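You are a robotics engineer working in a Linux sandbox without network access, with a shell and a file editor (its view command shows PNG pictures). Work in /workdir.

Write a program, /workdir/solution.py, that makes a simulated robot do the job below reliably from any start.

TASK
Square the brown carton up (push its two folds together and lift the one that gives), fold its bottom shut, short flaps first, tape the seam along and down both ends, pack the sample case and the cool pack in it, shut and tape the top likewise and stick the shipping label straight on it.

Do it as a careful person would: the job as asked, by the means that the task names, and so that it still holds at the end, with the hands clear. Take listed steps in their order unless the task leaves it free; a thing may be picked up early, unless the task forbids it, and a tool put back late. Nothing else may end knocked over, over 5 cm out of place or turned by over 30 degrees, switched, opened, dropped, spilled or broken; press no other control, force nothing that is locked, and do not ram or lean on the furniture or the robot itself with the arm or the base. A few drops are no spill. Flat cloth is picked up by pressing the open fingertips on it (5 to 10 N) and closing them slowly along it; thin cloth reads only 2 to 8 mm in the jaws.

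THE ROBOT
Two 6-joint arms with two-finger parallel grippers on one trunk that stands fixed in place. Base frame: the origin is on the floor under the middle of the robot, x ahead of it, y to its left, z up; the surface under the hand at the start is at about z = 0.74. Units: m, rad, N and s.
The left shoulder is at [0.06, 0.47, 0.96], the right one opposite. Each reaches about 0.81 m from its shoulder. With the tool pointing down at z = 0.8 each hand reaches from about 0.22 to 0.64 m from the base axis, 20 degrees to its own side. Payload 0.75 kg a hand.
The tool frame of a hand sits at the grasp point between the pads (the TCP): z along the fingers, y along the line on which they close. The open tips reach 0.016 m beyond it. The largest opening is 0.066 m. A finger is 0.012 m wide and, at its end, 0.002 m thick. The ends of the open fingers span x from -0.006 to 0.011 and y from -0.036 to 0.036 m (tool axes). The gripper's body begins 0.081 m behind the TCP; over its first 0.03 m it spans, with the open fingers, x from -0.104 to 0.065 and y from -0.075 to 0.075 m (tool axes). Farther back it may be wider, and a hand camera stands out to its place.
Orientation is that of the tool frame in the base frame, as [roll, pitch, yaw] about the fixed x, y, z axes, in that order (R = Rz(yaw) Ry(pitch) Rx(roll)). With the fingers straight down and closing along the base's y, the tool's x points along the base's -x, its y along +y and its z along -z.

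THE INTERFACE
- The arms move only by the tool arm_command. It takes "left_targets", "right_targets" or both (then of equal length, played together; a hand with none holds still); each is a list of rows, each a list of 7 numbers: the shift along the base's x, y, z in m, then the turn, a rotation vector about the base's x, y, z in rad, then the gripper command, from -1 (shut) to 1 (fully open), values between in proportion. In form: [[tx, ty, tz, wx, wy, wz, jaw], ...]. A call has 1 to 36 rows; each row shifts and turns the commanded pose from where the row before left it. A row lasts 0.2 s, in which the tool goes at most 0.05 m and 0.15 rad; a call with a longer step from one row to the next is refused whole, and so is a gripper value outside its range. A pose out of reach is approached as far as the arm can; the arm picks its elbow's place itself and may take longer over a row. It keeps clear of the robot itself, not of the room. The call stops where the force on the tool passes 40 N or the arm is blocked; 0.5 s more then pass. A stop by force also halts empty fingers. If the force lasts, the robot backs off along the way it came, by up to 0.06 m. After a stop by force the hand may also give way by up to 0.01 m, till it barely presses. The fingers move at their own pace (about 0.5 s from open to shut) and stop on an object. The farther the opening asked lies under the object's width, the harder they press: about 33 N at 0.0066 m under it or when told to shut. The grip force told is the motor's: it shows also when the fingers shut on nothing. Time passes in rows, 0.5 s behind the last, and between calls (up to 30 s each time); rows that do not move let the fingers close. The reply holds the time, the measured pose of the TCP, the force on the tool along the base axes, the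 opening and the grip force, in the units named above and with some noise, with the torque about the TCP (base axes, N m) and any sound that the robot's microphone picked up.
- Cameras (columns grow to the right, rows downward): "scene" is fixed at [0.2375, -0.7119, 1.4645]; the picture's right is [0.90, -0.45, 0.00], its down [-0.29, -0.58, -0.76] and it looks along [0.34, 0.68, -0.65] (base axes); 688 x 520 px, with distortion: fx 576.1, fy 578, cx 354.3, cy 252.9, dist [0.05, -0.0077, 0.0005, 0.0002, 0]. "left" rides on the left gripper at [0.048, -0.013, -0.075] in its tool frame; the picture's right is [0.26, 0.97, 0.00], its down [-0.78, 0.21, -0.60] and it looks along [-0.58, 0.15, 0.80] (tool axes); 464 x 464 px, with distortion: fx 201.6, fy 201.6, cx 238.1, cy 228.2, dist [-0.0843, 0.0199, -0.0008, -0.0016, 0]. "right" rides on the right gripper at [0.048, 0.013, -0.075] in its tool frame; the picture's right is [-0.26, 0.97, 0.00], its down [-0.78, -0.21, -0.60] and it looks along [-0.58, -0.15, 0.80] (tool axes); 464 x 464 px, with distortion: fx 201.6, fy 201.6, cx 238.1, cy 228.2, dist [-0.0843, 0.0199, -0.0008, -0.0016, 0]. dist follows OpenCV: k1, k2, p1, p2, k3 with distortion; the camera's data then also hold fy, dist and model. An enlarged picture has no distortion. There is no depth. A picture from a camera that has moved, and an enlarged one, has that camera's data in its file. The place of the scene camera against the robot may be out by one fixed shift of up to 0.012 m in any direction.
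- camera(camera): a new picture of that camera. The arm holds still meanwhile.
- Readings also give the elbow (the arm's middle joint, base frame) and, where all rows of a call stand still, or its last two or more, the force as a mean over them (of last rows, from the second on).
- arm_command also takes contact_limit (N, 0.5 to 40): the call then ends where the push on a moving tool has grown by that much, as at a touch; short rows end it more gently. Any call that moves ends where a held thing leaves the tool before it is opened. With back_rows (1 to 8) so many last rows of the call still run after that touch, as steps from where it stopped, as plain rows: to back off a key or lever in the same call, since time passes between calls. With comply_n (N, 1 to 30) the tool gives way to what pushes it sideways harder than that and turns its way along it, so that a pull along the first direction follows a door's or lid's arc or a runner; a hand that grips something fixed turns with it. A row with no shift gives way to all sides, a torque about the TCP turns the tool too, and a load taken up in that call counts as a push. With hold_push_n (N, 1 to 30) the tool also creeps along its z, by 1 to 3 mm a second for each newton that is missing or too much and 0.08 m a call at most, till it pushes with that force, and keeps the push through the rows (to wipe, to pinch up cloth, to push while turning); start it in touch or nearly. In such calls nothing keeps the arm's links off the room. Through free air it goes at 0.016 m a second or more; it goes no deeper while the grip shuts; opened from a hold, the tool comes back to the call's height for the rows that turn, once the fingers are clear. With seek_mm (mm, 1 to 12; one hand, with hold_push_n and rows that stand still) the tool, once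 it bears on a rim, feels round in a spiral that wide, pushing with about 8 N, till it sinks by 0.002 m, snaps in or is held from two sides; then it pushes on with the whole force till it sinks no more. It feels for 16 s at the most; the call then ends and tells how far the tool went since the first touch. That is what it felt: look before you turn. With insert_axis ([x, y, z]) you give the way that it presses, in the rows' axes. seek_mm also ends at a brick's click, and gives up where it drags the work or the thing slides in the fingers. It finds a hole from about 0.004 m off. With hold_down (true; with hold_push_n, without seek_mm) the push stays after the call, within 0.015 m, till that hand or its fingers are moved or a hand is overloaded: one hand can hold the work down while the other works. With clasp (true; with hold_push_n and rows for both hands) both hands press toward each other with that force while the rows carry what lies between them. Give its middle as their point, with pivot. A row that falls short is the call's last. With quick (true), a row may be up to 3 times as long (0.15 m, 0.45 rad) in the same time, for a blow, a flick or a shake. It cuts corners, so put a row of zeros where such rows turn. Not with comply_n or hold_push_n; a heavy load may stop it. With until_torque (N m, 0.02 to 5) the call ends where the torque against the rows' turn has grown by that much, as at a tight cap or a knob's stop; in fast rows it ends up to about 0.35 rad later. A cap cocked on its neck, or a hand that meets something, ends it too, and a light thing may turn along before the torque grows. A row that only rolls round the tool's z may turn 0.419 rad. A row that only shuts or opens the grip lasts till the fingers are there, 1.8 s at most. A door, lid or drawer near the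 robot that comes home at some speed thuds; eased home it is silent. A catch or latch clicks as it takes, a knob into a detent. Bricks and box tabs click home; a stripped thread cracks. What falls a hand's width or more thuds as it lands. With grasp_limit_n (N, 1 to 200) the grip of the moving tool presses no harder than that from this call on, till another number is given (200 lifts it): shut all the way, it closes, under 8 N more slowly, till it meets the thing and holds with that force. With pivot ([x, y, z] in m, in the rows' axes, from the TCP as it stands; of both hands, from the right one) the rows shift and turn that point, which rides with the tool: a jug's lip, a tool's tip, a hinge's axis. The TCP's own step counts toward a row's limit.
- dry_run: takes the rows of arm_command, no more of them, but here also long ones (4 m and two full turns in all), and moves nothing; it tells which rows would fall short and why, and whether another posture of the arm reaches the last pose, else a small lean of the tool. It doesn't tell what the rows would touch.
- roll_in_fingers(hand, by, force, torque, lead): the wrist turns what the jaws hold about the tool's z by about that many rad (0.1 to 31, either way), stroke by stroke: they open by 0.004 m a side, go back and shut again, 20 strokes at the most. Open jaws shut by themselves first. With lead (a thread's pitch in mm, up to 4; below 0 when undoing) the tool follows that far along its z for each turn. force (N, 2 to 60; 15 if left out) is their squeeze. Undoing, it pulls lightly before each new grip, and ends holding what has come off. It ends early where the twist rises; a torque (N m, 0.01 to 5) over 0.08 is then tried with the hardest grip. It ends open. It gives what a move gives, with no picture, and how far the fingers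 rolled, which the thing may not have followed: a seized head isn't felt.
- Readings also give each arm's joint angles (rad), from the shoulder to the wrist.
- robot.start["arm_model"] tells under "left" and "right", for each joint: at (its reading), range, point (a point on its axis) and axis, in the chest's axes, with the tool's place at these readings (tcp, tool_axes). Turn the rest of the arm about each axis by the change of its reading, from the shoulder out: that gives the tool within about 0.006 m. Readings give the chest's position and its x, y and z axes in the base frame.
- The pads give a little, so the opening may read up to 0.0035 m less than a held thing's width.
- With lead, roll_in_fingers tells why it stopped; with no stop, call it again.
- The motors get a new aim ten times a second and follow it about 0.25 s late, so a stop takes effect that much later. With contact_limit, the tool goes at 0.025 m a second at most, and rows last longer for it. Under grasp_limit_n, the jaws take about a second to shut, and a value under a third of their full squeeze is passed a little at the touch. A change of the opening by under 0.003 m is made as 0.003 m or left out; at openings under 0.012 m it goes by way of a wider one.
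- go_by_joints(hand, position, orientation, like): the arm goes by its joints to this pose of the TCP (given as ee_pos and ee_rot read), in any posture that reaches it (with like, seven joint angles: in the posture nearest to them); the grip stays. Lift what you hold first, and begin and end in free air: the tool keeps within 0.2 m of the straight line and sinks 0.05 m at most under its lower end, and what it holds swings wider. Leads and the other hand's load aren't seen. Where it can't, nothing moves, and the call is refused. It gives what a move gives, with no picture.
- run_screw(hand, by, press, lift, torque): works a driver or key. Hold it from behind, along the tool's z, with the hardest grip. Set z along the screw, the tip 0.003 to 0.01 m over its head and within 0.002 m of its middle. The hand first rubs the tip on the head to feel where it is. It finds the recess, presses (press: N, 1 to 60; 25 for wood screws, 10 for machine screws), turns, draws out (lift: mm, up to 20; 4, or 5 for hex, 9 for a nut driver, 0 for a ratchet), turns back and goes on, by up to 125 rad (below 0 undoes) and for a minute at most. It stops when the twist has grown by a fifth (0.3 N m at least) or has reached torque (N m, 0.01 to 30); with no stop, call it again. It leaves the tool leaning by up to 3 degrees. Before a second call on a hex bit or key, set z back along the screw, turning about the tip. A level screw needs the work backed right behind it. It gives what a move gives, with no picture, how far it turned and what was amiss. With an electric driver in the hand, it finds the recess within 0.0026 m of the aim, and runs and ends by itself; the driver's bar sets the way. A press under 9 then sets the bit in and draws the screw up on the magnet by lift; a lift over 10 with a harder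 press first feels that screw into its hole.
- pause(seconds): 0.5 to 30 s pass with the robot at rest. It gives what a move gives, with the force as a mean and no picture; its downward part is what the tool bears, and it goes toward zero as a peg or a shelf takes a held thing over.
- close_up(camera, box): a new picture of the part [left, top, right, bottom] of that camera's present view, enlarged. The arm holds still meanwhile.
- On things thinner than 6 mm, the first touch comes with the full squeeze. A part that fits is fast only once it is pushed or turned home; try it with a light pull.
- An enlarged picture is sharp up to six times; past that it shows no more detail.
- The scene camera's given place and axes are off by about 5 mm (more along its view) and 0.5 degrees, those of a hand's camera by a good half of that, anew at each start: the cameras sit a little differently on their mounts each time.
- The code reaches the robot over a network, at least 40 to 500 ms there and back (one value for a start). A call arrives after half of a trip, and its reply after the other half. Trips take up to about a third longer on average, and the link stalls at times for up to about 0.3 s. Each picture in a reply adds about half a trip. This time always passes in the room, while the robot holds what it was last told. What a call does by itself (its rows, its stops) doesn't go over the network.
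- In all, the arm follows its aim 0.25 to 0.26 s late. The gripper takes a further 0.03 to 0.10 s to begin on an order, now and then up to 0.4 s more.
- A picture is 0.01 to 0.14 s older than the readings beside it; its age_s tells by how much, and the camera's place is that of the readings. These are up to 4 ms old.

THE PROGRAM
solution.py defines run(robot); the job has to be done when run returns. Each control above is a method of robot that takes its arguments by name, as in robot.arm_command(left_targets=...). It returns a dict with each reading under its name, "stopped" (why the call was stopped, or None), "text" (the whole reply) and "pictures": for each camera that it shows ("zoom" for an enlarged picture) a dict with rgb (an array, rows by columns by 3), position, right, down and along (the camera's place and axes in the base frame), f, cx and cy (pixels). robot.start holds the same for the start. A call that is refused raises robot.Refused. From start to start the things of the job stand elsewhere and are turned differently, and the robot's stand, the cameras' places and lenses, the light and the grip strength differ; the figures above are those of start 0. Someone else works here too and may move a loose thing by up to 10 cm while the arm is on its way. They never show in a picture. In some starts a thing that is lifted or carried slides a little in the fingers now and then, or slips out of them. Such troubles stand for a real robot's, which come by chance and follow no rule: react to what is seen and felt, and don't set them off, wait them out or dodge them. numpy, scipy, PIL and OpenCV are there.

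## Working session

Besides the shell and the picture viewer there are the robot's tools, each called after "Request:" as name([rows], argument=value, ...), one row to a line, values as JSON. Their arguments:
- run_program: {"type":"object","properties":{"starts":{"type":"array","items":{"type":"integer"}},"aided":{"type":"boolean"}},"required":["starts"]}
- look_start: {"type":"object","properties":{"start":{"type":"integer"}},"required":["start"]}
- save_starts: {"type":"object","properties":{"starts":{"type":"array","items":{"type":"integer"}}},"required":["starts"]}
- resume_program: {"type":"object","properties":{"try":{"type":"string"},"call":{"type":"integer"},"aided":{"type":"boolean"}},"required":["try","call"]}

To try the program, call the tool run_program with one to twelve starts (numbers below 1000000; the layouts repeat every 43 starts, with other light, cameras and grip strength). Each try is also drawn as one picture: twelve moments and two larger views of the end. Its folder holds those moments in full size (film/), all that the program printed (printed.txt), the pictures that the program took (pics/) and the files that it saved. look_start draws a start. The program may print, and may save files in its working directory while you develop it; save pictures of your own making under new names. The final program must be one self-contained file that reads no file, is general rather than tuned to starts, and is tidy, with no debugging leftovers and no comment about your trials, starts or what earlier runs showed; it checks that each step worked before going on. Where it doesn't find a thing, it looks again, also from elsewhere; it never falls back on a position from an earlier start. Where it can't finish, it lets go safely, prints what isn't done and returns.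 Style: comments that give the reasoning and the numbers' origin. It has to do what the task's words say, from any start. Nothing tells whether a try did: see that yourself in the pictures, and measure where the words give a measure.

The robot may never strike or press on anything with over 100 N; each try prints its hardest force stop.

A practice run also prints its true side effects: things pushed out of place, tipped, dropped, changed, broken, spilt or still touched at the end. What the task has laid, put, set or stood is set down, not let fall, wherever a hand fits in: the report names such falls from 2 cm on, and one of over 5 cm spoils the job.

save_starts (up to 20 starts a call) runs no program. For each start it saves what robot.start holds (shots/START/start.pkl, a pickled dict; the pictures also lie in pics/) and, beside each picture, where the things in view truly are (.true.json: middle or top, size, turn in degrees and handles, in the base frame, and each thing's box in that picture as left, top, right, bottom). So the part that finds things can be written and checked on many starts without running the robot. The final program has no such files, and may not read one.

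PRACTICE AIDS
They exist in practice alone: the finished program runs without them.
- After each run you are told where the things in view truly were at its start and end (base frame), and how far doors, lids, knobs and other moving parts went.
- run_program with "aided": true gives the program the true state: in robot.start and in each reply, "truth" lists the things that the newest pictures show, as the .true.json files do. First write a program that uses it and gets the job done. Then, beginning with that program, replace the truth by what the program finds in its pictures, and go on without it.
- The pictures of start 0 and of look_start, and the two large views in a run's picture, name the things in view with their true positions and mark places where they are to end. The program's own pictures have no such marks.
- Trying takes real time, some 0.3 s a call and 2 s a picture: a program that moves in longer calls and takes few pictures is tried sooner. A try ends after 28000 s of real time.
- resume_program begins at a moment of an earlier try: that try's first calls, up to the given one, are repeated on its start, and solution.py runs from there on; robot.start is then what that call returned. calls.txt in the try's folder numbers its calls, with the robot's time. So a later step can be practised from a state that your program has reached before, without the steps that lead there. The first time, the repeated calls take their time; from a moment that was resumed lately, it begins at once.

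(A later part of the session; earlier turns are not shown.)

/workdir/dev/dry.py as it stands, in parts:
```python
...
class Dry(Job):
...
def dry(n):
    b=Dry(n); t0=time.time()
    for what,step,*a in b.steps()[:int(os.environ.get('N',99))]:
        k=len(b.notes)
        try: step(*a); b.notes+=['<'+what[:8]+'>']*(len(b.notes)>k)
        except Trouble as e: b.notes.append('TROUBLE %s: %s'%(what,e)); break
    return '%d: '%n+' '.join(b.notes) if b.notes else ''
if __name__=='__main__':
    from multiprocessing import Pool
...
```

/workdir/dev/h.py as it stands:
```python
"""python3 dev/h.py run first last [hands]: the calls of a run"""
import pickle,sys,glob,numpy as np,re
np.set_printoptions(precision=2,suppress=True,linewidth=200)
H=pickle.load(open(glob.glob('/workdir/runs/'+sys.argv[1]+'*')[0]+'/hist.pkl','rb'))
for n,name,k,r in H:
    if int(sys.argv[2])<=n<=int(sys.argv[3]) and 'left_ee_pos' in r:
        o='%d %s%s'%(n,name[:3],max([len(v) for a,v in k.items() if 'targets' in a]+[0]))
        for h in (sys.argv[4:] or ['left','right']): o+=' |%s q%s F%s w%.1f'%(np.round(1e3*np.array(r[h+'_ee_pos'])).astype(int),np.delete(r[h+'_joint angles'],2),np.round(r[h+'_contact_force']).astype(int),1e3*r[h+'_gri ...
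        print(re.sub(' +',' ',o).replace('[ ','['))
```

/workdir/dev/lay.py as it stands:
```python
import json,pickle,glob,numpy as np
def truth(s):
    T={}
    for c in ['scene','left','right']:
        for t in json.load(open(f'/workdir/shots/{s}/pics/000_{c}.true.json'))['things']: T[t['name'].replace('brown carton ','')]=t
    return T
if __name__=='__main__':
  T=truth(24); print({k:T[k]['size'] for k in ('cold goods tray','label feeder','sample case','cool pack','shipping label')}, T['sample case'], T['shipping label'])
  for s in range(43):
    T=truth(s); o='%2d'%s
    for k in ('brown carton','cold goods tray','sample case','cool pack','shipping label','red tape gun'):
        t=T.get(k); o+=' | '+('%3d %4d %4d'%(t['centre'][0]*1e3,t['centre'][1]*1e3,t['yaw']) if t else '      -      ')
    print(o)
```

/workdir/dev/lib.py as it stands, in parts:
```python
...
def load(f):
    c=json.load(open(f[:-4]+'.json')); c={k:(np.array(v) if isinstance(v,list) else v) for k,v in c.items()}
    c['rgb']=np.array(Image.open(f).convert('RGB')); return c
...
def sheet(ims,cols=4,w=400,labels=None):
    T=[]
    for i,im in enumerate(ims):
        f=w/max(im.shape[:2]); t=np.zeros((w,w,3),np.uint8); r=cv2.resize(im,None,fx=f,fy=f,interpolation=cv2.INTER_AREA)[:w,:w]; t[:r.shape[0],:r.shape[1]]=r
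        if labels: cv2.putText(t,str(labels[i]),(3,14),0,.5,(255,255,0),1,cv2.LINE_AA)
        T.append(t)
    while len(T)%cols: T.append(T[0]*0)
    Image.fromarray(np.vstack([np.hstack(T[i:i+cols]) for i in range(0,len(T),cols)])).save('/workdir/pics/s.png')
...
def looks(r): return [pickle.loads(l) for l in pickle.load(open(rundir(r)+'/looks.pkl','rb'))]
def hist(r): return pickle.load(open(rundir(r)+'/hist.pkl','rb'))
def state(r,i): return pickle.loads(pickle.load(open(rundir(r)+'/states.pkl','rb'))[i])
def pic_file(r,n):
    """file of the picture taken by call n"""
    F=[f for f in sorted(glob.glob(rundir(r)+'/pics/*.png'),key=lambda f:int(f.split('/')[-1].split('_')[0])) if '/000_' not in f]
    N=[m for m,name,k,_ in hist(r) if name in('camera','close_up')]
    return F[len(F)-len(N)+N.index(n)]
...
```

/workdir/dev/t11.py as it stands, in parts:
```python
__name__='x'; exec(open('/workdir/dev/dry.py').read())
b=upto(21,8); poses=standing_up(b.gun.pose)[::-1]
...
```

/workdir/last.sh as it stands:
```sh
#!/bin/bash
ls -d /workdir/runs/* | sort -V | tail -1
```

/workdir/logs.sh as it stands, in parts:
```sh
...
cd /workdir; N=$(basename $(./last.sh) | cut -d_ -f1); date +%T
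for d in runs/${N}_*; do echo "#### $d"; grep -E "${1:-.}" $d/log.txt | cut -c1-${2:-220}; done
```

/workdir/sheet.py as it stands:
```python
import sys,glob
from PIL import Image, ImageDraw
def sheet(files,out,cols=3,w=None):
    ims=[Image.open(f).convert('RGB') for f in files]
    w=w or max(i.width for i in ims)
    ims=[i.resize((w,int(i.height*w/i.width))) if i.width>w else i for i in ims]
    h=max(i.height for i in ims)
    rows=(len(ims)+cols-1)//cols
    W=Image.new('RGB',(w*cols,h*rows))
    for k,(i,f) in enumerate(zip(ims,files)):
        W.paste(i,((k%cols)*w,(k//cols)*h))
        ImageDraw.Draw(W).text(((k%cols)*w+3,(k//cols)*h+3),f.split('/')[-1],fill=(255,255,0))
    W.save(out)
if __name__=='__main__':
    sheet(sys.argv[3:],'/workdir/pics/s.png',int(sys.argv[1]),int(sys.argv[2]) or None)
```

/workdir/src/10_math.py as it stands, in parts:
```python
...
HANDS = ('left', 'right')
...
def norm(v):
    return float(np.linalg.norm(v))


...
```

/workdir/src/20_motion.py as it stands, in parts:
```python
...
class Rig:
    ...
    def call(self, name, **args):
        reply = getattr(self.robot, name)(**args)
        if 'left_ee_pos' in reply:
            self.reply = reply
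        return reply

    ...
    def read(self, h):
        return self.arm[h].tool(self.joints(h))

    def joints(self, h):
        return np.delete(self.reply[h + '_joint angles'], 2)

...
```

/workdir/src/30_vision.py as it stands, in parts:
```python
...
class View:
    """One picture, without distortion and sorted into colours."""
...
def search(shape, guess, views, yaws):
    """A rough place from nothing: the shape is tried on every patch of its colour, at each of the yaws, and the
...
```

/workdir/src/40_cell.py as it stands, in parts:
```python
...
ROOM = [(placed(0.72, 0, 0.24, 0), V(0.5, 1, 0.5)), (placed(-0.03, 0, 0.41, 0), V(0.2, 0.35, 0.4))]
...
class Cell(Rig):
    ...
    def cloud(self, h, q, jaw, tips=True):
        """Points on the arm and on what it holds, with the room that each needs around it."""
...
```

Request:
run_program(starts=[1002,1010,1024,1003], aided=true)

```text
start 1002: the program ran to its end; ended at 515 s after 282 calls; force stops 1, the hardest at 40 N; side effects: none; picture: runs/080_start1002/film.png
truly, at the start (base frame, m): sample case middle [0.423, 0.128, 0.771], turned -176.0 degrees; brown carton inside top [0.426, -0.148, 0.816], turned -130.0 degrees; cool pack middle [0.415, 0.232, 0.761], turned -176.0 degrees; shipping label middle [0.601, 0.103, 0.815], turned -74.0 degrees; brown carton back bottom flap middle [0.299, -0.231, 0.751], turned to 0.0 degrees (shut 90.0, open 0.0); brown carton back wall middle [0.366, -0.288, 0.751], turned to 178.0 degrees (shut 90.0, open 0.0); brown carton front bottom flap middle [0.393, -0.121, 0.742], turned to 0.0 degrees (shut 90.0, open 0.0); brown carton left bottom flap middle [0.417, -0.098, 0.748], turned to 0.0 degrees (shut 90.0, open 0.0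); cold goods tray middle [0.419, 0.18, 0.748], turned -176.0 degrees; brown carton left wall middle [0.481, -0.152, 0.748], turned to 2.0 degrees (shut 90.0, open 0.0); brown carton back top flap middle [0.433, -0.344, 0.751], turned to 0.0 degrees (shut 90.0, open 0.0); brown carton front top flap middle [0.527, -0.234, 0.742], turned to 0.0 degrees (shut 90.0, open 0.0); brown carton left top flap middle [0.545, -0.207, 0.748], turned to 0.0 degrees (shut 90.0, open 0.0); label feeder middle [0.626, 0.111, 0.777], turned -74.0 degrees; red tape gun middle [0.439, -0.53, 0.769], turned -22.0 degrees
truly, at the end (base frame, m): brown carton middle [0.466, -0.209, 0.792], turned 177.0 degrees; sample case middle [0.423, 0.128, 0.771], turned -176.0 degrees; brown carton inside top [0.47, -0.135, 0.748], turned 177.0 degrees; cool pack middle [0.415, 0.232, 0.761], turned -176.0 degrees; shipping label middle [0.601, 0.103, 0.815], turned -74.0 degrees; brown carton right top flap middle [0.36, -0.129, 0.876], turned to 0.2 degrees (shut 90.0, open 0.0); brown carton back top flap middle [0.468, -0.061, 0.88], turned to 1.0 degrees (shut 90.0, open 0.0); brown carton front top flap middle [0.466, -0.209, 0.88], turned to 0.2 degrees (shut 90.0, open 0.0); brown carton right wall middle [0.36, -0.129, 0.792], turned to 87.3 degrees (shut 90.0, open 0.0); brown carton back wall middle [0.468, -0.06, 0.792], turned to 92.7 degrees (shut 90.0, open 0.0); brown carton left top flap middle [0.573, -0.141, 0.876], turned to 0.3 degrees (shut 90.0, open 0.0); brown carton right bottom flap middle [0.397, -0.129, 0.746], turned to 90.2 degrees (shut 90.0, open 0.0); brown carton back bottom flap middle [0.466, -0.097, 0.742], turned to 90.2 degrees (shut 90.0, open 0.0); brown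 carton front bottom flap middle [0.468, -0.172, 0.742], turned to 90.2 degrees (shut 90.0, open 0.0); brown carton left wall middle [0.574, -0.141, 0.792], turned to 87.3 degrees (shut 90.0, open 0.0); brown carton left bottom flap middle [0.537, -0.14, 0.746], turned to 90.2 degrees (shut 90.0, open 0.0)
truly, parts that move: brown carton back bottom flap turns from 90 (shut) to 0 (open) degrees: 0 at the start, 0 to 90.4 on the way, 90.2 at the end; brown carton back wall turns from 90 (shut) to 0 (open) degrees: 178 at the start, 45 to 178 on the way, 92.7 at the end; brown carton front bottom flap turns from 90 (shut) to 0 (open) degrees: 0 at the start, -1.9 to 90.4 on the way, 90.2 at the end; brown carton left bottom flap turns from 90 (shut) to 0 (open) degrees: 0 at the start, 0 to 153.1 on the way, 90.2 at the end; brown carton left wall turns from 90 (shut) to 0 (open) degrees: 2 at the start, 2 to 135 on the way, 87.3 at the end; brown carton back top flap turns from 90 (shut) to 0 (open) degrees: 0 at the start, 0 to 2.4 on the way, 1 at the end; brown carton front top flap turns from 90 (shut) to 0 (open) degrees: 0 at the start, -0.9 to 0.9 on the way, 0.2 at the end; brown carton left top flap turns from 90 (shut) to 0 (open) degrees: 0 at the start, 0 to 0.3 on the way, 0.3 at the end

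start 1010: the program ran to its end; ended at 343 s after 177 calls; force stops 0; side effects: none; picture: runs/080_start1010/film.png
truly, at the start (base frame, m): brown carton middle [0.368, -0.186, 0.742], turned -82.0 degrees; sample case middle [0.37, 0.033, 0.771], turned -174.0 degrees; brown carton inside top [0.324, -0.192, 0.816], turned -82.0 degrees; cool pack middle [0.358, 0.137, 0.761], turned -174.0 degrees; shipping label middle [0.536, 0.033, 0.815], turned -81.0 degrees; brown carton left wall middle [0.364, -0.154, 0.748], turned to 2.0 degrees (shut 90.0, open 0.0); brown carton left bottom flap middle [0.281, -0.165, 0.748], turned to 0.0 degrees (shut 90.0, open 0.0); brown carton front bottom flap middle [0.282, -0.198, 0.742], turned to 0.0 degrees (shut 90.0, open 0.0); brown carton back wall middle [0.388, -0.33, 0.751], turned to 178.0 degrees (shut 90.0, open 0.0); brown carton left top flap middle [0.447, -0.143, 0.748], turned to 0.0 degrees (shut 90.0, open 0.0); brown carton front top flap middle [0.455, -0.174, 0.742], turned to 0.0 degrees (shut 90.0, open 0.0); brown carton back bottom flap middle [0.301, -0.342, 0.751], turned to 0.0 degrees (shut 90.0, open 0.0); brown carton back top flap middle [0.475, -0.318, 0.751], turned to 0.0 degrees (shut 90.0, open 0.0); cold goods tray middle [0.364, 0.085, 0.748], turned -174.0 degrees; label feeder middle [0.562, 0.037, 0.777], turned -81.0 degrees; red tape gun middle [0.386, -0.575, 0.769], turned -2.0 degrees
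truly, at the end (base frame, m): brown carton middle [0.335, -0.28, 0.742], turned -93.0 degrees; sample case middle [0.355, 0.025, 0.771], turned -175.0 degrees; cool pack middle [0.346, 0.128, 0.761], turned -175.0 degrees; shipping label middle [0.536, 0.033, 0.815], turned -81.0 degrees; brown carton back wall middle [0.335, -0.281, 0.89], turned to 90.4 degrees (shut 90.0, open 0.0); brown carton back bottom flap middle [0.247, -0.277, 0.89], turned to 0.0 degrees (shut 90.0, open 0.0); brown carton back top flap middle [0.422, -0.285, 0.89], turned to 0.0 degrees (shut 90.0, open 0.0); brown carton right wall middle [0.33, -0.387, 0.816], turned to 89.6 degrees (shut 90.0, open 0.0); brown carton right bottom flap middle [0.246, -0.383, 0.816], turned to 0.0 degrees (shut 90.0, open 0.0); brown carton right top flap middle [0.413, -0.391, 0.816], turned to 0.0 degrees (shut 90.0, open 0.0); brown carton left wall middle [0.34, -0.174, 0.816], turned to 89.6 degrees (shut 90.0, open 0.0); brown carton left bottom flap middle [0.256, -0.17, 0.816], turned to 0.0 degrees (shut 90.0, open 0.0); brown carton left top flap middle [0.423, -0.178, 0.816], turned to 0.0 degrees (shut 90.0, open 0.0); brown carton front bottom flap middle [0.247, -0.276, 0.742], turned to 0.0 degrees (shut 90.0, open 0.0); cold goods tray middle [0.351, 0.076, 0.748], turned -175.0 degrees; brown carton front top flap middle [0.422, -0.284, 0.742], turned to 0.0 degrees (shut 90.0, open 0.0)
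truly, parts that move: brown carton left wall turns from 90 (shut) to 0 (open) degrees: 2 at the start, 2 to 133.7 on the way, 89.6 at the end; brown carton left bottom flap turns from 90 (shut) to 0 (open) degrees: 0 at the start, 0 to 0 on the way, 0 at the end; brown carton front bottom flap turns from 90 (shut) to 0 (open) degrees: 0 at the start, 0 to 0.1 on the way, 0 at the end; brown carton back wall turns from 90 (shut) to 0 (open) degrees: 178 at the start, 46.3 to 178 on the way, 90.4 at the end; brown carton left top flap turns from 90 (shut) to 0 (open) degrees: 0 at the start, 0 to 0 on the way, 0 at the end; brown carton front top flap turns from 90 (shut) to 0 (open) degrees: 0 at the start, 0 to 0 on the way, 0 at the end; brown carton back bottom flap turns from 90 (shut) to 0 (open) degrees: 0 at the start, 0 to 0 on the way, 0 at the end; brown carton back top flap turns from 90 (shut) to 0 (open) degrees: 0 at the start, 0 to 0 on the way, 0 at the end

start 1024: the program ran to its end; ended at 491 s after 278 calls; force stops 0; side effects: none; picture: runs/080_start1024/film.png
truly, at the start (base frame, m): brown carton middle [0.37, 0.021, 0.742], turned -102.0 degrees; sample case middle [0.416, 0.245, 0.771], turned -96.0 degrees; brown carton inside top [0.326, 0.03, 0.816], turned -102.0 degrees; cool pack middle [0.313, 0.256, 0.761], turned -96.0 degrees; shipping label middle [0.553, 0.141, 0.815], turned -96.0 degrees; brown carton back wall middle [0.341, -0.121, 0.751], turned to 178.0 degrees (shut 90.0, open 0.0); brown carton back bottom flap middle [0.255, -0.103, 0.751], turned to 0.0 degrees (shut 90.0, open 0.0); brown carton back top flap middle [0.426, -0.138, 0.751], turned to 0.0 degrees (shut 90.0, open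 0.0); brown carton left wall middle [0.376, 0.053, 0.748], turned to 2.0 degrees (shut 90.0, open 0.0); brown carton front bottom flap middle [0.284, 0.039, 0.742], turned to 0.0 degrees (shut 90.0, open 0.0); brown carton front top flap middle [0.456, 0.004, 0.742], turned to 0.0 degrees (shut 90.0, open 0.0); brown carton left bottom flap middle [0.294, 0.07, 0.748], turned to 0.0 degrees (shut 90.0, open 0.0); brown carton left top flap middle [0.458, 0.036, 0.748], turned to 0.0 degrees (shut 90.0, open 0.0); cold goods tray middle [0.364, 0.251, 0.748], turned -96.0 degrees; label feeder middle [0.579, 0.138, 0.777], turned -96.0 degrees; red tape gun middle [0.408, -0.411, 0.769], turned 9.0 degrees
truly, at the end (base frame, m): brown carton middle [0.468, -0.207, 0.792], turned 178.0 degrees; sample case middle [0.416, 0.245, 0.771], turned -96.0 degrees; brown carton inside top [0.471, -0.133, 0.748], turned 178.0 degrees; cool pack middle [0.313, 0.256, 0.761], turned -96.0 degrees; shipping label middle [0.553, 0.141, 0.815], turned -96.0 degrees; brown carton right top flap middle [0.362, -0.13, 0.876], turned to -0.1 degrees (shut 90.0, open 0.0); brown carton back top flap middle [0.47, -0.059, 0.88], turned to 1.0 degrees (shut 90.0, open 0.0); brown carton front top flap middle [0.468, -0.206, 0.88], turned to 1.2 degrees (shut 90.0, open 0.0); brown carton right wall middle [0.362, -0.129, 0.792], turned to 88.7 degrees (shut 90.0, open 0.0); brown carton back wall middle [0.47, -0.058, 0.792], turned to 91.3 degrees (shut 90.0, open 0.0); brown carton left top flap middle [0.576, -0.136, 0.876], turned to 0.5 degrees (shut 90.0, open 0.0); brown carton right bottom flap middle [0.399, -0.13, 0.746], turned to 91.2 degrees (shut 90.0, open 0.0); brown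 carton back bottom flap middle [0.469, -0.095, 0.742], turned to 90.3 degrees (shut 90.0, open 0.0); brown carton left wall middle [0.576, -0.136, 0.792], turned to 88.7 degrees (shut 90.0, open 0.0); brown carton front bottom flap middle [0.47, -0.17, 0.742], turned to 90.4 degrees (shut 90.0, open 0.0); brown carton left bottom flap middle [0.539, -0.135, 0.747], turned to 92.2 degrees (shut 90.0, open 0.0)
truly, parts that move: brown carton back wall turns from 90 (shut) to 0 (open) degrees: 178 at the start, 46.1 to 178 on the way, 91.3 at the end; brown carton back bottom flap turns from 90 (shut) to 0 (open) degrees: 0 at the start, 0 to 90.5 on the way, 90.3 at the end; brown carton back top flap turns from 90 (shut) to 0 (open) degrees: 0 at the start, -0.5 to 4.3 on the way, 1 at the end; brown carton left wall turns from 90 (shut) to 0 (open) degrees: 2 at the start, 2 to 133.9 on the way, 88.7 at the end; brown carton front bottom flap turns from 90 (shut) to 0 (open) degrees: 0 at the start, -2.1 to 90.5 on the way, 90.4 at the end; brown carton front top flap turns from 90 (shut) to 0 (open) degrees: 0 at the start, -0.1 to 1.4 on the way, 1.2 at the end; brown carton left bottom flap turns from 90 (shut) to 0 (open) degrees: 0 at the start, 0 to 154.8 on the way, 92.2 at the end; brown carton left top flap turns from 90 (shut) to 0 (open) degrees: 0 at the start, 0 to 0.5 on the way, 0.5 at the end

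start 1003: the program ran to its end; ended at 605 s after 340 calls; force stops 1, the hardest at 42 N; side effects: none; picture: runs/080_start1003/film.png
truly, at the start (base frame, m): brown carton middle [0.384, -0.048, 0.742], turned -53.0 degrees; sample case middle [0.418, 0.208, 0.771], turned -90.0 degrees; brown carton inside top [0.348, -0.074, 0.816], turned -53.0 degrees; cool pack middle [0.314, 0.208, 0.761], turned -90.0 degrees; shipping label middle [0.541, 0.204, 0.815], turned -73.0 degrees; brown carton left bottom flap middle [0.297, -0.071, 0.748], turned to 0.0 degrees (shut 90.0, open 0.0); label feeder middle [0.566, 0.212, 0.777], turned -73.0 degrees; brown carton front bottom flap middle [0.313, -0.1, 0.742], turned to 0.0 degrees (shut 90.0, open 0.0); brown carton left wall middle [0.364, -0.022, 0.748], turned to 2.0 degrees (shut 90.0, open 0.0); cold goods tray middle [0.366, 0.208, 0.748], turned -90.0 degrees; brown carton left top flap middle [0.431, 0.028, 0.748], turned to 0.0 degrees (shut 90.0, open 0.0); brown carton front top flap middle [0.454, 0.004, 0.742], turned to 0.0 degrees (shut 90.0, open 0.0); brown carton back bottom flap middle [0.4, -0.216, 0.751], turned to 0.0 degrees (shut 90.0, open 0.0); brown carton back wall middle [0.47, -0.164, 0.751], turned to 178.0 degrees (shut 90.0, open 0.0); brown carton back top flap middle [0.54, -0.112, 0.751], turned to 0.0 degrees (shut 90.0, open 0.0); teal scrub top middle [0.734, 0.479, 0.781], its own corners (two of the hem, then the upper outer ends) [[0.62, 0.485, 0.742], [0.751, 0.504, 0.741], [0.634, 0.378, 0.746], [0.663, 0.548, 0.741]], the middle of its top edge [0.867, 0.452, 0.743], 13% lying open
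truly, at the end (base frame, m): brown carton middle [0.471, -0.205, 0.792], turned 178.0 degrees; sample case middle [0.315, -0.045, 0.767], turned 84.0 degrees; brown carton inside top [0.475, -0.131, 0.748], turned 178.0 degrees; cool pack middle [0.46, -0.095, 0.764], turned -2.0 degrees; shipping label middle [0.541, 0.204, 0.815], turned -73.0 degrees; brown carton right wall middle [0.367, -0.126, 0.792], turned to 89.1 degrees (shut 90.0, open 0.0); brown carton right top flap middle [0.367, -0.127, 0.876], turned to 0.2 degrees (shut 90.0, open 0.0); brown carton right bottom flap middle [0.404, -0.128, 0.746], turned to 90.0 degrees (shut 90.0, open 0.0); brown carton back wall middle [0.476, -0.057, 0.792], turned to 90.9 degrees (shut 90.0, open 0.0); brown carton back bottom flap middle [0.474, -0.094, 0.742], turned to 90.2 degrees (shut 90.0, open 0.0); brown carton front bottom flap middle [0.473, -0.169, 0.742], turned to 90.3 degrees (shut 90.0, open 0.0); brown carton back top flap middle [0.477, -0.032, 0.87], turned to -42.7 degrees (shut 90.0, open 0.0); brown carton front top flap middle [0.47, -0.228, 0.872], turned to -38.4 degrees (shut 90.0, open 0.0); brown carton left bottom flap middle [0.543, -0.135, 0.746], turned to 90.0 degrees (shut 90.0, open 0.0); cold goods tray middle [0.366, 0.208, 0.748], turned -90.0 degrees; brown carton left wall middle [0.58, -0.136, 0.792], turned to 89.1 degrees (shut 90.0, open 0.0)
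truly, parts that move: brown carton left bottom flap turns from 90 (shut) to 0 (open) degrees: 0 at the start, 0 to 153 on the way, 90 at the end; brown carton front bottom flap turns from 90 (shut) to 0 (open) degrees: 0 at the start, -2.2 to 90.5 on the way, 90.3 at the end; brown carton left wall turns from 90 (shut) to 0 (open) degrees: 2 at the start, 2 to 135 on the way, 89.1 at the end; brown carton left top flap turns from 90 (shut) to 0 (open) degrees: 0 at the start, 0 to 0.5 on the way, 0.5 at the end; brown carton front top flap turns from 90 (shut) to 0 (open) degrees: 0 at the start, -68.9 to 1 on the way, -38.4 at the end; brown carton back bottom flap turns from 90 (shut) to 0 (open) degrees: 0 at the start, 0 to 90.5 on the way, 90.2 at the end; brown carton back wall turns from 90 (shut) to 0 (open) degrees: 178 at the start, 45 to 178 on the way, 90.9 at the end; brown carton back top flap turns from 90 (shut) to 0 (open) degrees: 0 at the start, -75.3 to 1.6 on the way, -42.7 at the end
```

```bash
cd /workdir; cat > brief.sh <<'E'
#!/bin/bash
# per start: stops, misses, troubles and the last lines
cd /workdir; N=${2:-$(basename $(./last.sh) | cut -d_ -f1)}; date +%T
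for d in runs/${N}_*; do echo "#### $d"; python3 - "$d/log.txt" ${1:-6} <<'P'
import sys,re
L=[re.sub(r' w0| t90|[a-z][bt]:(89|90|91) |bw:(89|90|91) ','',l.rstrip()) for l in open(sys.argv[1])]; k=int(sys.argv[2]); step=''
for i,l in enumerate(L):
    if l.startswith('=='): step=l.split()[1]
    if i>=len(L)-k or re.search('STOP|MISSED|TROUBLE|CRASH|RETRY|heard|CHECK',l): print(step,l[:190])
P
done
E
chmod +x brief.sh; ./brief.sh 7; grep -A22 "^== 3" runs/080_start1002/log.txt | sed 's/ t90//' | cut -c1-200 | tail -12
```

```text
12:32:53
#### runs/080_start1002
6   [202] heard: snap
10   [268] saw carton slr 0.86/196 [393 -170] -6 [92 -1 1 -1 1] e[3 -7 0] 0.4 | bt:1 bw:87 rb:90
10   approach {'r': ((0, 1), 25)}
10   [277] saw carton slr 0.86/206 [470 -141] -3 [92 -1 1 -1 1] e[3 -6 0] 0.2 | bt:1 bw:87 rb:90
11 == 11 splay (call 277, t 502, real 492)
11   STOP 279 stopped in row 10 (left hand): the force on the tool passed its limit at 40 N (the readings are from after the stop) (hand on the other arm); the commanded pose
11 TROUBLE 279 the left hand was stopped on its way [ 0.25  0.07  0.23 -0.06 -0.6  -0.6 ]
11   [279]  |l[428 -61 975] e[0 0 0] F[2 -2 0] |r[374 -145 967] e[0 0 0] F[3 2 1] w35 C[466 -209 792] y177 bt:1 bw:87 rb:90
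#### runs/080_start1003
15 == 15 stow case (call 327, t 593, real 561)
15   [330] saw carton slr 0.89/219 [473 -129] -2 [91 -1 1 -42 -37] e[-1 2 0] 0.4 | bt:-42 ft:-38 rb:90
15   [332] saw sample case r 1.00/93 [274 -111] -89 e[-2 2 2] 0.5
15   approach {'r': ((0, 3.141592653589793), 12)}
15   STOP 335 stopped in row 1 (right hand): the force on the tool passed its limit at 42 N (the readings are from after the stop); the commanded pose is now the measured one
15 TROUBLE 337 the sample case is not in the right hand [0.25 0.25 0.25 0.12 0.12 0.13]
15   [337]  |l[312 178 1037] e[0 0 0] F[0 0 0] w66 |r[279 -104 811] e[0 0 1] F[0 -1 0] w66 C[471 -205 792] y178 bt:-42 ft:-38 rb:90
#### runs/080_start1010
2   STOP 112 left hand out of reach, approached as far as the arm can: row 1 (row 1: the arm would meet the robot's body; short by 0.015 m and 0.017 rad)
2   STOP 113 left hand out of reach, approached as far as the arm can: row 1 (row 1: the arm would meet the robot's body; short by 0.024 m and 0.017 rad)
2   [123] MISSED carton slr 0.16/51 0.23/77 0.08/29 0.08/30
2   [132] MISSED carton lrs 0.14/55 0.24/95 0.22/92 0.10/37
2   [132] MISSED carton l 0.13/20 0.06/9 0.05/9 0.05/8
2   [132] MISSED carton r 0.01/2 0.03/4 0.03/4 0.05/6
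2   [141] MISSED carton lrs 0.15/55 0.26/98 0.25/93 0.11/40
2   [141] MISSED carton l 0.15/20 0.15/20 0.08/11 0.16/22
2   [141] MISSED carton r 0.03/3 0.06/6 0.05/6 0.05/6
2   [148] MISSED carton lrs 0.31/70 0.58/151 0.58/152 0.58/151
2   [148] MISSED carton l 0.67/38 0.98/46 0.98/46 0.98/46
2   [148] MISSED carton r 0.00/0 0.44/34 0.35/28 0.39/20
2   [155] MISSED carton lrs 0.23/79 0.45/142 0.45/142 0.45/142
2   [155] MISSED carton l 0.20/23 0.43/40 0.41/38 0.43/42
2   [155] MISSED carton r 0.34/33 0.25/21 0.23/19 0.19/16
2   [162] MISSED carton lrs 0.20/26 0.41/61 0.41/61 0.41/61
2   [162] MISSED carton l 0.00/0 0.00/0 0.15/9 0.21/15
2   [162] MISSED carton r 0.00/0
2   [166] MISSED carton ls 0.27/50 0.37/81 0.37/81 0.37/81
2   [166] MISSED carton l 0.37/24 0.40/25 0.41/25 0.37/23
2   [170] MISSED carton rs 0.15/25 0.30/61 0.31/61 0.31/61
2   [170] MISSED carton r 0.00/0 1.00/13 0.93/13 0.54/14
2   [174] MISSED carton rs 0.28/57 0.25/40 0.21/40 0.18/33
2   [174] MISSED carton r 0.30/24 0.38/20 0.46/31 0.44/31
2 TROUBLE 174 the carton is not to be found [-0.6  -0.6  -0.6  -0.6   0.25  0.25]
2   [174]  |l[310 173 1039] e[1 0 0] F[-1 1 -1] w66 |r[309 -353 1034] e[0 0 0] F[1 0 2] w66 C[335 -280 742] y-93 t0 bw:89
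#### runs/080_start1024
6   [195] heard: snap
10   [260] saw carton slr 0.87/202 [390 -90] -4 [91 0 1 1 2] e[1 -1 0] 0.2 | bt:1 bw:88 ft:1 lb:92 rb:91
10   approach {'r': ((0, 1), 25)}
10   [273] saw carton slr 0.89/188 [470 -134] -1 [91 0 1 1 2] e[1 -1 0] 0.4 | bt:1 bw:88 ft:1 lb:92 rb:91
11 == 11 splay (call 273, t 480, real 475)
11   STOP 275 right hand out of reach, approached as far as the arm can: row 1 (row 1: the arm would meet the other arm; short by 0.013 m and 0.0 rad)
11 TROUBLE 275 the right hand was stopped on its way [ 0.21 -0.03 -0.43 -0.39  0.25  0.25]
11   [275]  |l[424 -73 974] e[-6 -5 0] F[-4 5 0] |r[370 -147 972] e[0 0 0] F[1 2 -2] C[468 -207 792] y178 bt:1 bw:88 ft:1 lb:92 rb:91
  [112] mv |l[351 -34 913] e[2 2 0] F[-3 7 2] w66 |r[401 -223 911] e[-2 2 -1] F[-4 -3 4] w66 C[301 -145 864] y-75 bw:90 lb:86 rb:87 
  [113] mv |l[352 -35 905] e[2 2 2] F[-4 7 4] w66 |r[401 -223 902] e[-2 0 0] F[-5 -2 3] w66 C[302 -145 864] y-75 bw:90 lb:100 rb:101 
  [114] mv |l[350 -33 892] e[1 2 0] F[-3 5 3] w66 |r[404 -226 892] e[1 -1 0] F[1 1 6] w66 C[303 -144 864] y-75 bt:1 bw:90 lb:117 rb:116 
  [115] mv |l[349 -30 883] e[0 3 -2] F[1 -1 5] w66 |r[405 -229 884] e[1 -2 -1] F[1 1 5] w66 C[302 -145 864] y-75 bw:90 lb:125 rb:125 
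  [116] mv |l[349 -28 879] e[1 3 -2] F[1 -2 5] w66 |r[405 -232 881] e[1 -3 0] F[0 0 6] w66 C[302 -145 864] y-75 bw:90 lb:131 rb:130 
  [117] mv |l[347 -29 879] e[-1 2 -2] F[0 -1 6] w29 |r[403 -229 877] e[-1 0 -4] F[2 2 3] w29 C[300 -143 864] y-75 bw:90 lb:151 rb:152 
  [119] mv |l[346 -29 877] e[-2 2 -4] F[-2 3 0] w66 |r[402 -228 876] e[-2 1 -5] F[0 -1 2] w66 C[300 -143 864] y-75 bw:90 lb:133 rb:132 
  [120] mv |l[344 -10 1005] e[1 2 -1] F[1 -1 -4] w66 |r[411 -250 1004] e[1 -1 -1] F[0 1 -2] w66 C[300 -143 864] y-75 bw:90 lb:93 rb:93 
  [123] saw carton slr 0.89/321 [374 -128] -75 [90 91 90 0 0] e[2 -4 -1] 0.2 | bw:90 lb:93 rb:93 
== 4 long flaps (call 123, t 212, real 212)
  [128] saw carton slr 0.91/270 [375 -129] -75 [90 91 93 0 -2] e[3 -5 -1] 0.2 | bw:90 lb:93 rb:93 
  approach {'r': ((0, 1), 25)}
```

```bash
cd /workdir; python3 dev/h.py 080_start1003 333 337 right;  python3 dev/h.py 080_start1010 108 114 left; sed -n '/^== 1 /,/STOP/p' runs/080_start1010/log.txt | cut -c1-120; sed -n '/^== 14 /,/^== 15/p' runs/080_start1003/log.txt | cut -c1-120; python3 - <<'E'
exec(open('/workdir/dev/lib.py').read())
print([(l['n'],l['T']['sample case']['centre'][:2]) for l in looks('080_start1010')[5:20]])
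E
python3 sheet.py 4 400 runs/080_start1003/pics/$(ls runs/080_start1003/pics | grep png | tail -4 | head -1) $(ls runs/080_start1003/pics/*.png | tail -3)
```

```text
333 arm2 |[271 -107 829] q[1.04 0.41 1.81 0.02 0.88 -0.58] F[0 1 2] w65.8
334 arm4 |[275 -102 810] q[1.04 0.45 1.83 0.01 0.79 -0.58] F[-5 -7 28] w65.0
335 arm1 |[276 -100 810] q[1.04 0.46 1.82 0.01 0.8 -0.57] F[1 2 6] w65.5
336 arm1 |[278 -100 811] q[1.03 0.45 1.82 0.01 0.79 -0.58] F[1 2 5] w0.0
337 arm1 |[277 -100 811] q[1.04 0.45 1.82 0.01 0.8 -0.57] F[0 -1 0] w66.1
109 arm4 |[339 -145 818] q[1.12 1. 1.44 -0.12 -0.76 -1.28] F[-2 9 10] w0.0
110 arm1 |[339 -145 817] q[1.12 1. 1.44 -0.12 -0.74 -1.28] F[4 -6 8] w0.0
111 arm1 |[338 -144 817] q[1.12 1. 1.45 -0.12 -0.74 -1.28] F[5 -7 12] w0.0
112 arm3 |[338 -144 817] q[1.12 1. 1.45 -0.12 -0.74 -1.28] F[4 -4 12] w0.0
113 arm28 |[338 -144 816] q[1.12 0.99 1.45 -0.12 -0.74 -1.28] F[5 -4 12] w0.0
114 arm18 |[335 -120 834] q[0.92 0.93 1.26 -1.55 -0.79 1.39] F[5 -6 -4] w0.0
== 1 square the carton (call 19, t 35, real 38)
  [23] saw carton slr 0.98/228 [369 -186] -82 [2 0 0 0 0] e[1 0] -0.2 | bw:2 
  approach {'r': ((10, 0), 12)}
  [37] saw carton slr 0.95/230 [372 -187] -84 [2 0 0 0 0] e[1 0] -0.3 | bw:2 
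  [41] saw carton slr 0.99/230 [372 -187] -84 [2 0 0 0 0] e[1 0] -0.4 | bw:2 
  approach {'r': ((10, 0), 13)}
  [55] saw carton slr 0.99/225 [369 -187] -93 [2 0 0 0 0] e[1 0] -0.0 | bw:2 
  [59] saw carton slr 0.96/218 [369 -187] -93 [2 0 0 0 0] e[1 0] -0.0 | bw:2 
  approach {'r': ((10, 0), 15)}
  [73] saw carton slr 0.97/219 [336 -221] -93 [2 0 0 0 0] e[1 -1] 0.4 | bw:2 
  [78] saw carton slr 0.98/308 [336 -220] -93 [2 0 0 0 0] e[1 0] 0.3 | bw:2 
  approach {'l': (16, 11), 'r': (0, 17)}
  [99] saw carton slr 0.95/245 [335 -281] -93 [90 0 0 0 0] e[0 1] 0.4 | bw:89 
== 2 turn it bottom up (call 99, t 157, real 178)
  [108] saw carton slr 0.90/214 [336 -283] -93 [91 0 0 0 0] e[1 -1] 0.3 | bw:89 
  approach {'l': (0, 5), 'r': (0, 21)}
  STOP 112 left hand out of reach, approached as far as the arm can: row 1 (row 1: the arm would meet the robot's body; 
== 14 relay case (call 307, t 557, real 534)
  [310] saw sample case l 0.98/110 [418 208] -90 e[0 0 3] -0.4
  approach {'l': ((1, 3.141592653589793), 12)}
  [319] held 0.90/65 d[1 0 -2] [0 1 0] 
== 15 stow case (call 327, t 593, real 561)
[(19, [0.37, 0.033]), (23, [0.37, 0.033]), (37, [0.37, 0.033]), (41, [0.37, 0.033]), (55, [0.37, 0.033]), (59, [0.37, 0.033]), (73, [0.37, 0.033]), (78, [0.37, 0.033]), (99, [0.37, 0.033]), (108, [0.37, 0.033]), (123, [0.355, 0.025]), (132, [0.355, 0.025]), (132, [0.355, 0.025]), (132, [0.355, 0.025]), (141, [0.355, 0.025])]
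```

View /workdir/pics/s.png

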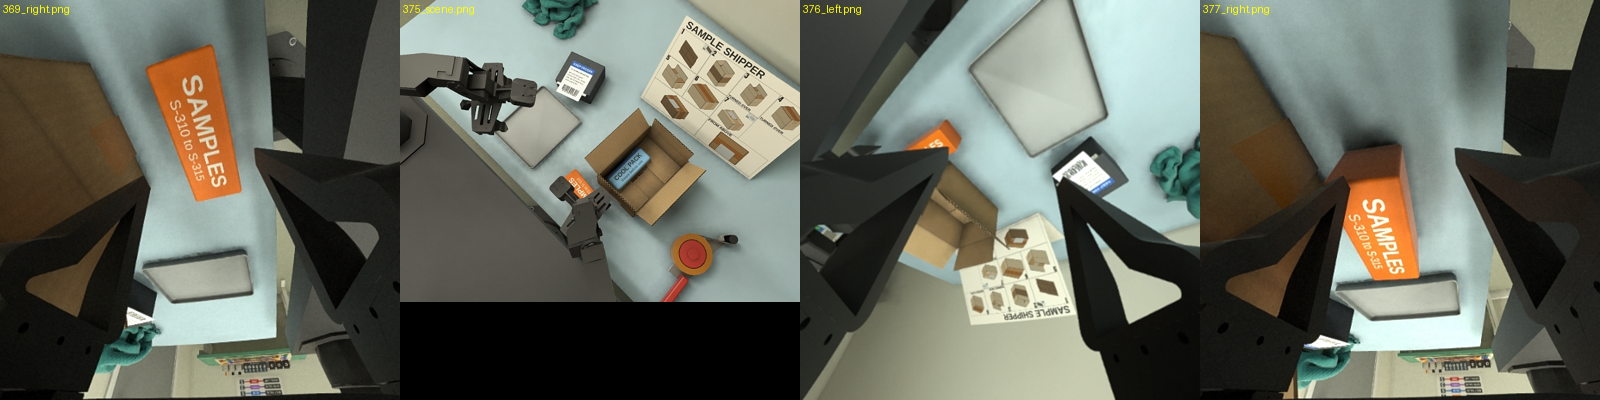

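```bash
cd /workdir; cat > /tmp/x.py <<'E'
import sys; sys.argv=['x']
src=open('/workdir/dev/dry.py').read().replace("if __name__=='__main__':","if 0:"); exec(src)
b=Dry(0); b.fixtures=ROOM[1:]; b.things=[]
for run in sorted(glob.glob('runs/080*'))+['runs/077_start302','runs/076_start302']:
    out=[]
    for n,name,k,r in hist(run[5:]):
        if 'left_ee_pos' in r:
            for h in HANDS:
                q=np.delete(r[h+'_joint angles'],2); P,rr=b.cloud(h,q,-1,False); K,half=ROOM[1]
                d=np.abs((P-K.p)@K.R)-half; d=np.linalg.norm(np.maximum(d,0),axis=1)+np.minimum(d.max(1),0)-rr
                out.append((round(d.min(),3),n,h[0],int(d.argmin()),P[d.argmin()].round(3).tolist()))
    print(run,sorted(out)[:3])
E
python3 /tmp/x.py | sed 's/np.float64//g'; for r in 1002 1024 1003; do sed -n '/^== 6 /,/^== 7/p' runs/080_start$r/log.txt | grep -v "|l\|saw\|appro" | cut -c1-100; done | awk 'NR<=34'
```

```text
runs/080_start1002 [((0.07), 25, 'r', 16, [0.238, -0.354, 0.825]), ((0.07), 26, 'r', 16, [0.238, -0.355, 0.823]), ((0.077), 24, 'r', 16, [0.241, -0.352, 0.841])]
runs/080_start1003 [((0.033), 29, 'l', 0, [0.203, 0.032, 0.807]), ((0.034), 28, 'l', 0, [0.204, 0.031, 0.8]), ((0.034), 281, 'l', 0, [0.198, -0.065, 0.829])]
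runs/080_start1010 [((0.03), 111, 'l', 5, [0.191, -0.062, 0.831]), ((0.03), 112, 'l', 5, [0.191, -0.062, 0.831]), ((0.031), 109, 'l', 5, [0.193, -0.062, 0.831])]
runs/080_start1024 [((0.023), 71, 'r', 2, [0.192, -0.304, 0.818]), ((0.024), 72, 'r', 2, [0.192, -0.304, 0.818]), ((0.024), 73, 'r', 2, [0.192, -0.304, 0.818])]
runs/077_start302 [((0.034), 479, 'r', 1, [0.11, -0.215, 0.844]), ((0.04), 453, 'l', 13, [0.173, -0.08, 0.85]), ((0.04), 456, 'l', 13, [0.173, -0.08, 0.85])]
runs/076_start302 [((0.048), 308, 'r', 11, [0.196, -0.095, 0.85]), ((0.049), 307, 'r', 11, [0.196, -0.094, 0.851]), ((0.049), 337, 'l', 0, [0.201, -0.048, 0.848])]
== 6 tape (call 171, t 304, real 294)
  [182] mv est[134 -1 -49] s-10 true[131 -2 -46] s-11 F[11 2 -6] T0.04 w22 
  [183] mv est[133 -1 -50] s-10 true[129 -1 -47] s-11 F[11 2 -6] T0.05 w22 
  [184] held 0.91/93 d[1 -1 0] [0 0 0] est[131 -3 -48] s-11 true[129 -1 -47] s-11 F[11 2 -6] T0.05 w
  [185] mv est[87 -2 -33] s-21 true[121 0 -51] s-10 F[11 1 -7] T-0.72 w24 rip
  [186] mv est[83 -1 16] s-23 true[122 1 -7] s-11 F[4 -1 -8] T-0.68 w24 
  [187] mv est[120 0 22] s-5 true[122 11 18] s-4 F[11 3 -4] T0.06 w22 
  [188] held 0.88/85 d[-8 -1 2] [1 3 -2] est[123 12 13] s-3 true[122 11 18] s-4 F[11 3 -4] T0.06 w22
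  [189] mv est[91 -1 24] s0 true[91 -2 29] s-1 F[8 1 -5] T0.07 w22 
  [190] mv est[92 -1 21] s0 true[92 0 27] s-0 F[2 0 -3] T0.07 w22 
  [191] mv est[96 -5 8] s4 true[93 -5 14] s3 F[7 2 7] T0.20 w22 rip
  [192] mv est[97 -3 8] s5 true[92 -3 14] s3 F[6 2 12] T0.20 w22 
  [193] mv est[97 -3 9] s5 true[92 -3 14] s3 F[7 2 12] T0.14 w22 
  [194] mv est[68 -5 7] s5 true[64 -14 13] s4 F[7 2 10] T0.10 w22 rip
  [195] mv est[26 -7 6] s6 true[20 -21 13] s4 F[6 1 11] T0.02 w22 
  [196] mv est[-23 -6 5] s6 true[-27 -20 13] s4 F[5 1 10] T0.01 w22 
  [202] heard: snap
  [202] mv est[-60 -4 6] s6 true[-64 -19 13] s4 F[5 1 10] T0.07 w22 
  [203] mv est[-91 -4 5] s5 true[-96 -20 13] s4 F[4 1 10] T0.15 w22 
  [204] mv est[-104 -1 12] s3 true[-109 -17 20] s1 F[6 2 -6] T0.12 w22 
  [205] mv est[-132 -2 12] s54 true[-144 -16 14] s52 F[0 -1 -1] T0.29 w22 
  [206] held 0.86/61 d[1 1 0] [-1 -2 2] est[-138 -8 8] s52 true[-142 -16 14] s52 F[0 -1 -1] T0.29 w2
  [207] mv est[-84 -5 30] s69 true[-92 -14 33] s69 F[0 -1 -1] T0.40 w22 
  [208] mv est[-74 -3 -1] s74 true[-78 -14 15] s78 F[1 1 4] T-0.58 w22 rip
  [209] mv est[-68 1 -7] s61 true[-64 -15 14] s66 F[-2 0 -4] T-0.61 w23 
  [210] mv est[-63 0 -10] s55 true[-54 -16 14] s62 F[0 2 -2] T-0.63 w23 
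  [211] mv est[-57 2 -16] s50 true[-40 -15 13] s59 F[-4 -2 3] T-0.69 w24 
  [212] mv est[-52 3 -19] s45 true[-30 -12 13] s57 F[-2 -2 4] T-0.83 w24 
  [213] mv est[-46 3 -20] s42 true[-18 -12 14] s55 F[-4 -3 6] T-0.97 w25 rip
  [214] mv est[-151 -1 100] s25 true[-171 -7 101] s20 F[0 2 -8] T0.25 w23 rip
== 7 return gun (call 215, t 387, real 392)
== 6 tape (call 156, t 280, real 272)
  [167] mv est[134 -1 -45] s-10 true[138 -3 -42] s-9 F[10 3 -5] T0.02 w20 
  [168] mv est[132 1 -51] s-10 true[134 0 -49] s-10 F[-2 0 -2] T0.06 w20 
```

```bash
cd /workdir; cat > /tmp/x.py <<'E'
exec(open('/workdir/dev/lib.py').read())
ims=[]
for run in ('080_start1002','080_start1024','080_start1003'):
    S=state(run,7); O=S['optics']; n0=state(run,6)['n']; H={n:r for n,_,_,r in hist(run)}
    cams=[n for n,name,k,_ in hist(run) if name=='camera' and k['camera']=='right' and n0<n<=S['n']]
    for n in cams[-3:]:
        w=View(O,'right',load(pic_file(run,n))); ims.append(cv2.resize((w.rgb*175).clip(0,255).astype(np.uint8),None,fx=1.3,fy=1.3))
sheet(ims[:6],3,560)
E
python3 /tmp/x.py;  for r in 1024 1003; do sed -n '/^== 6 /,/^== 7/p' runs/080_start$r/log.txt | grep -v "|l\|saw\|appro" | cut -c1-100 | grep "held\|heard\|\[1[67][0-9]\].*rip\|s[45][0-9] F"; done | sed 's/ F\[.*\]//'
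```

```text
  [170] held 0.86/84 d[-2 -1 1] [0 0 0] est[131 2 -55] s-10 true[134 0 -51] s-10 T0.06 w20
  [171] mv est[114 0 -47] s-13 true[121 -1 -44] s-12 T-0.80 w20 rip
  [172] mv est[107 0 4] s-14 true[118 0 4] s-13 T-0.76 w20 rip
  [174] held 0.89/94 d[-1 0 1] [0 0 -1] est[124 -2 18] s-4 true[130 -1 25] s-5 T0.10 w20
  [176] mv est[95 -5 6] s3 true[101 -4 13] s3 T0.25 w20 rip
  [179] mv est[69 -6 6] s5 true[73 -9 13] s4 T0.07 w20 rip
  [191] mv est[-132 -1 15] s55 true[-136 -4 19] s53 T0.27 w20 
  [192] held 0.83/64 d[2 1 -1] [0 -2 2] est[-137 -7 14] s53 true[-137 -4 17] s53 T0.27 w2
  [193] mv est[-117 0 -1] s58 true[-120 -7 1] s57 T0.94 w20 rip
  [194] mv est[-116 -2 -54] s58 true[-121 -9 -54] s56 T0.92 w20 rip
  [195] heard: snap
  [195] mv est[-115 -1 -54] s45 true[-121 -10 -53] s42 T0.76 w20 
  [145] held 0.87/91 d[-1 -1 2] [1 -1 0] est[133 -3 -52] s-10 true[134 -1 -47] s-10 T0.02
  [149] held 0.91/96 d[-2 0 0] [1 0 -1] est[124 -2 20] s-4 true[129 2 25] s-5 T0.07 w22
  [165] mv est[-65 -3 7] s4 true[-65 -3 13] s2 T0.14 w22 rip
  [166] mv est[-96 -4 7] s4 true[-95 -3 13] s2 T0.10 w22 rip
  [168] mv est[-132 0 17] s54 true[-135 2 19] s54 T0.19 w22 
  [169] held 0.72/50 d[-3 1 1] [-1 3 2] est[-133 12 12] s53 true[-136 2 17] s53 T0.19 w22
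  [173] mv est[-74 5 -11] s51 true[-58 -12 13] s59 T-0.98 w23 
  [174] mv est[-70 7 -16] s45 true[-46 -11 14] s56 T-1.14 w24 
  [175] mv est[-65 7 -17] s41 true[-37 -9 13] s53 T-1.22 w24 
  [176] mv est[-59 10 -16] s38 true[-26 -9 14] s50 T-1.45 w24 rip
  [177] mv est[-148 1 106] s26 true[-154 -11 111] s24 T0.23 w22 rip
```

View /workdir/pics/s.png

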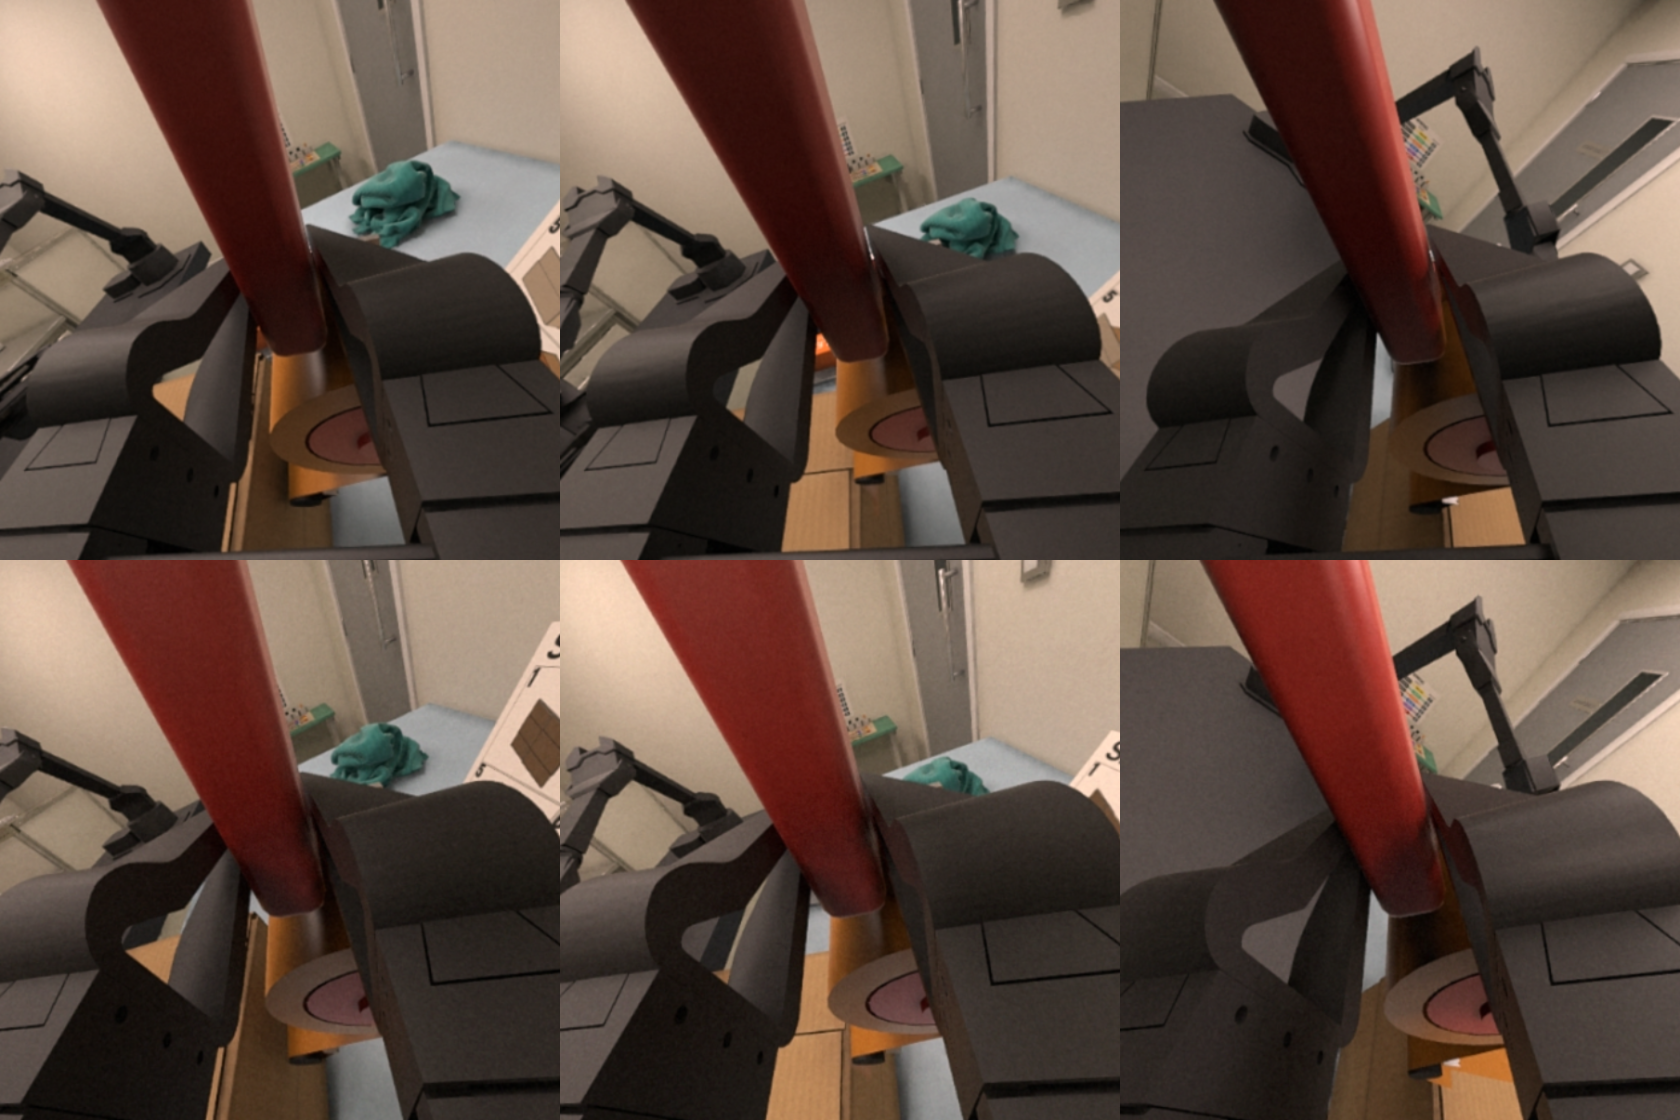

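```bash
cd /workdir; python3 sheet.py 3 560 $(for k in 1 2; do for r in 1002 1024 1003; do ls runs/080_start$r/pics/*zoom*.png | sed -n ${k}p; done; done)
```

```text
(no output)
```

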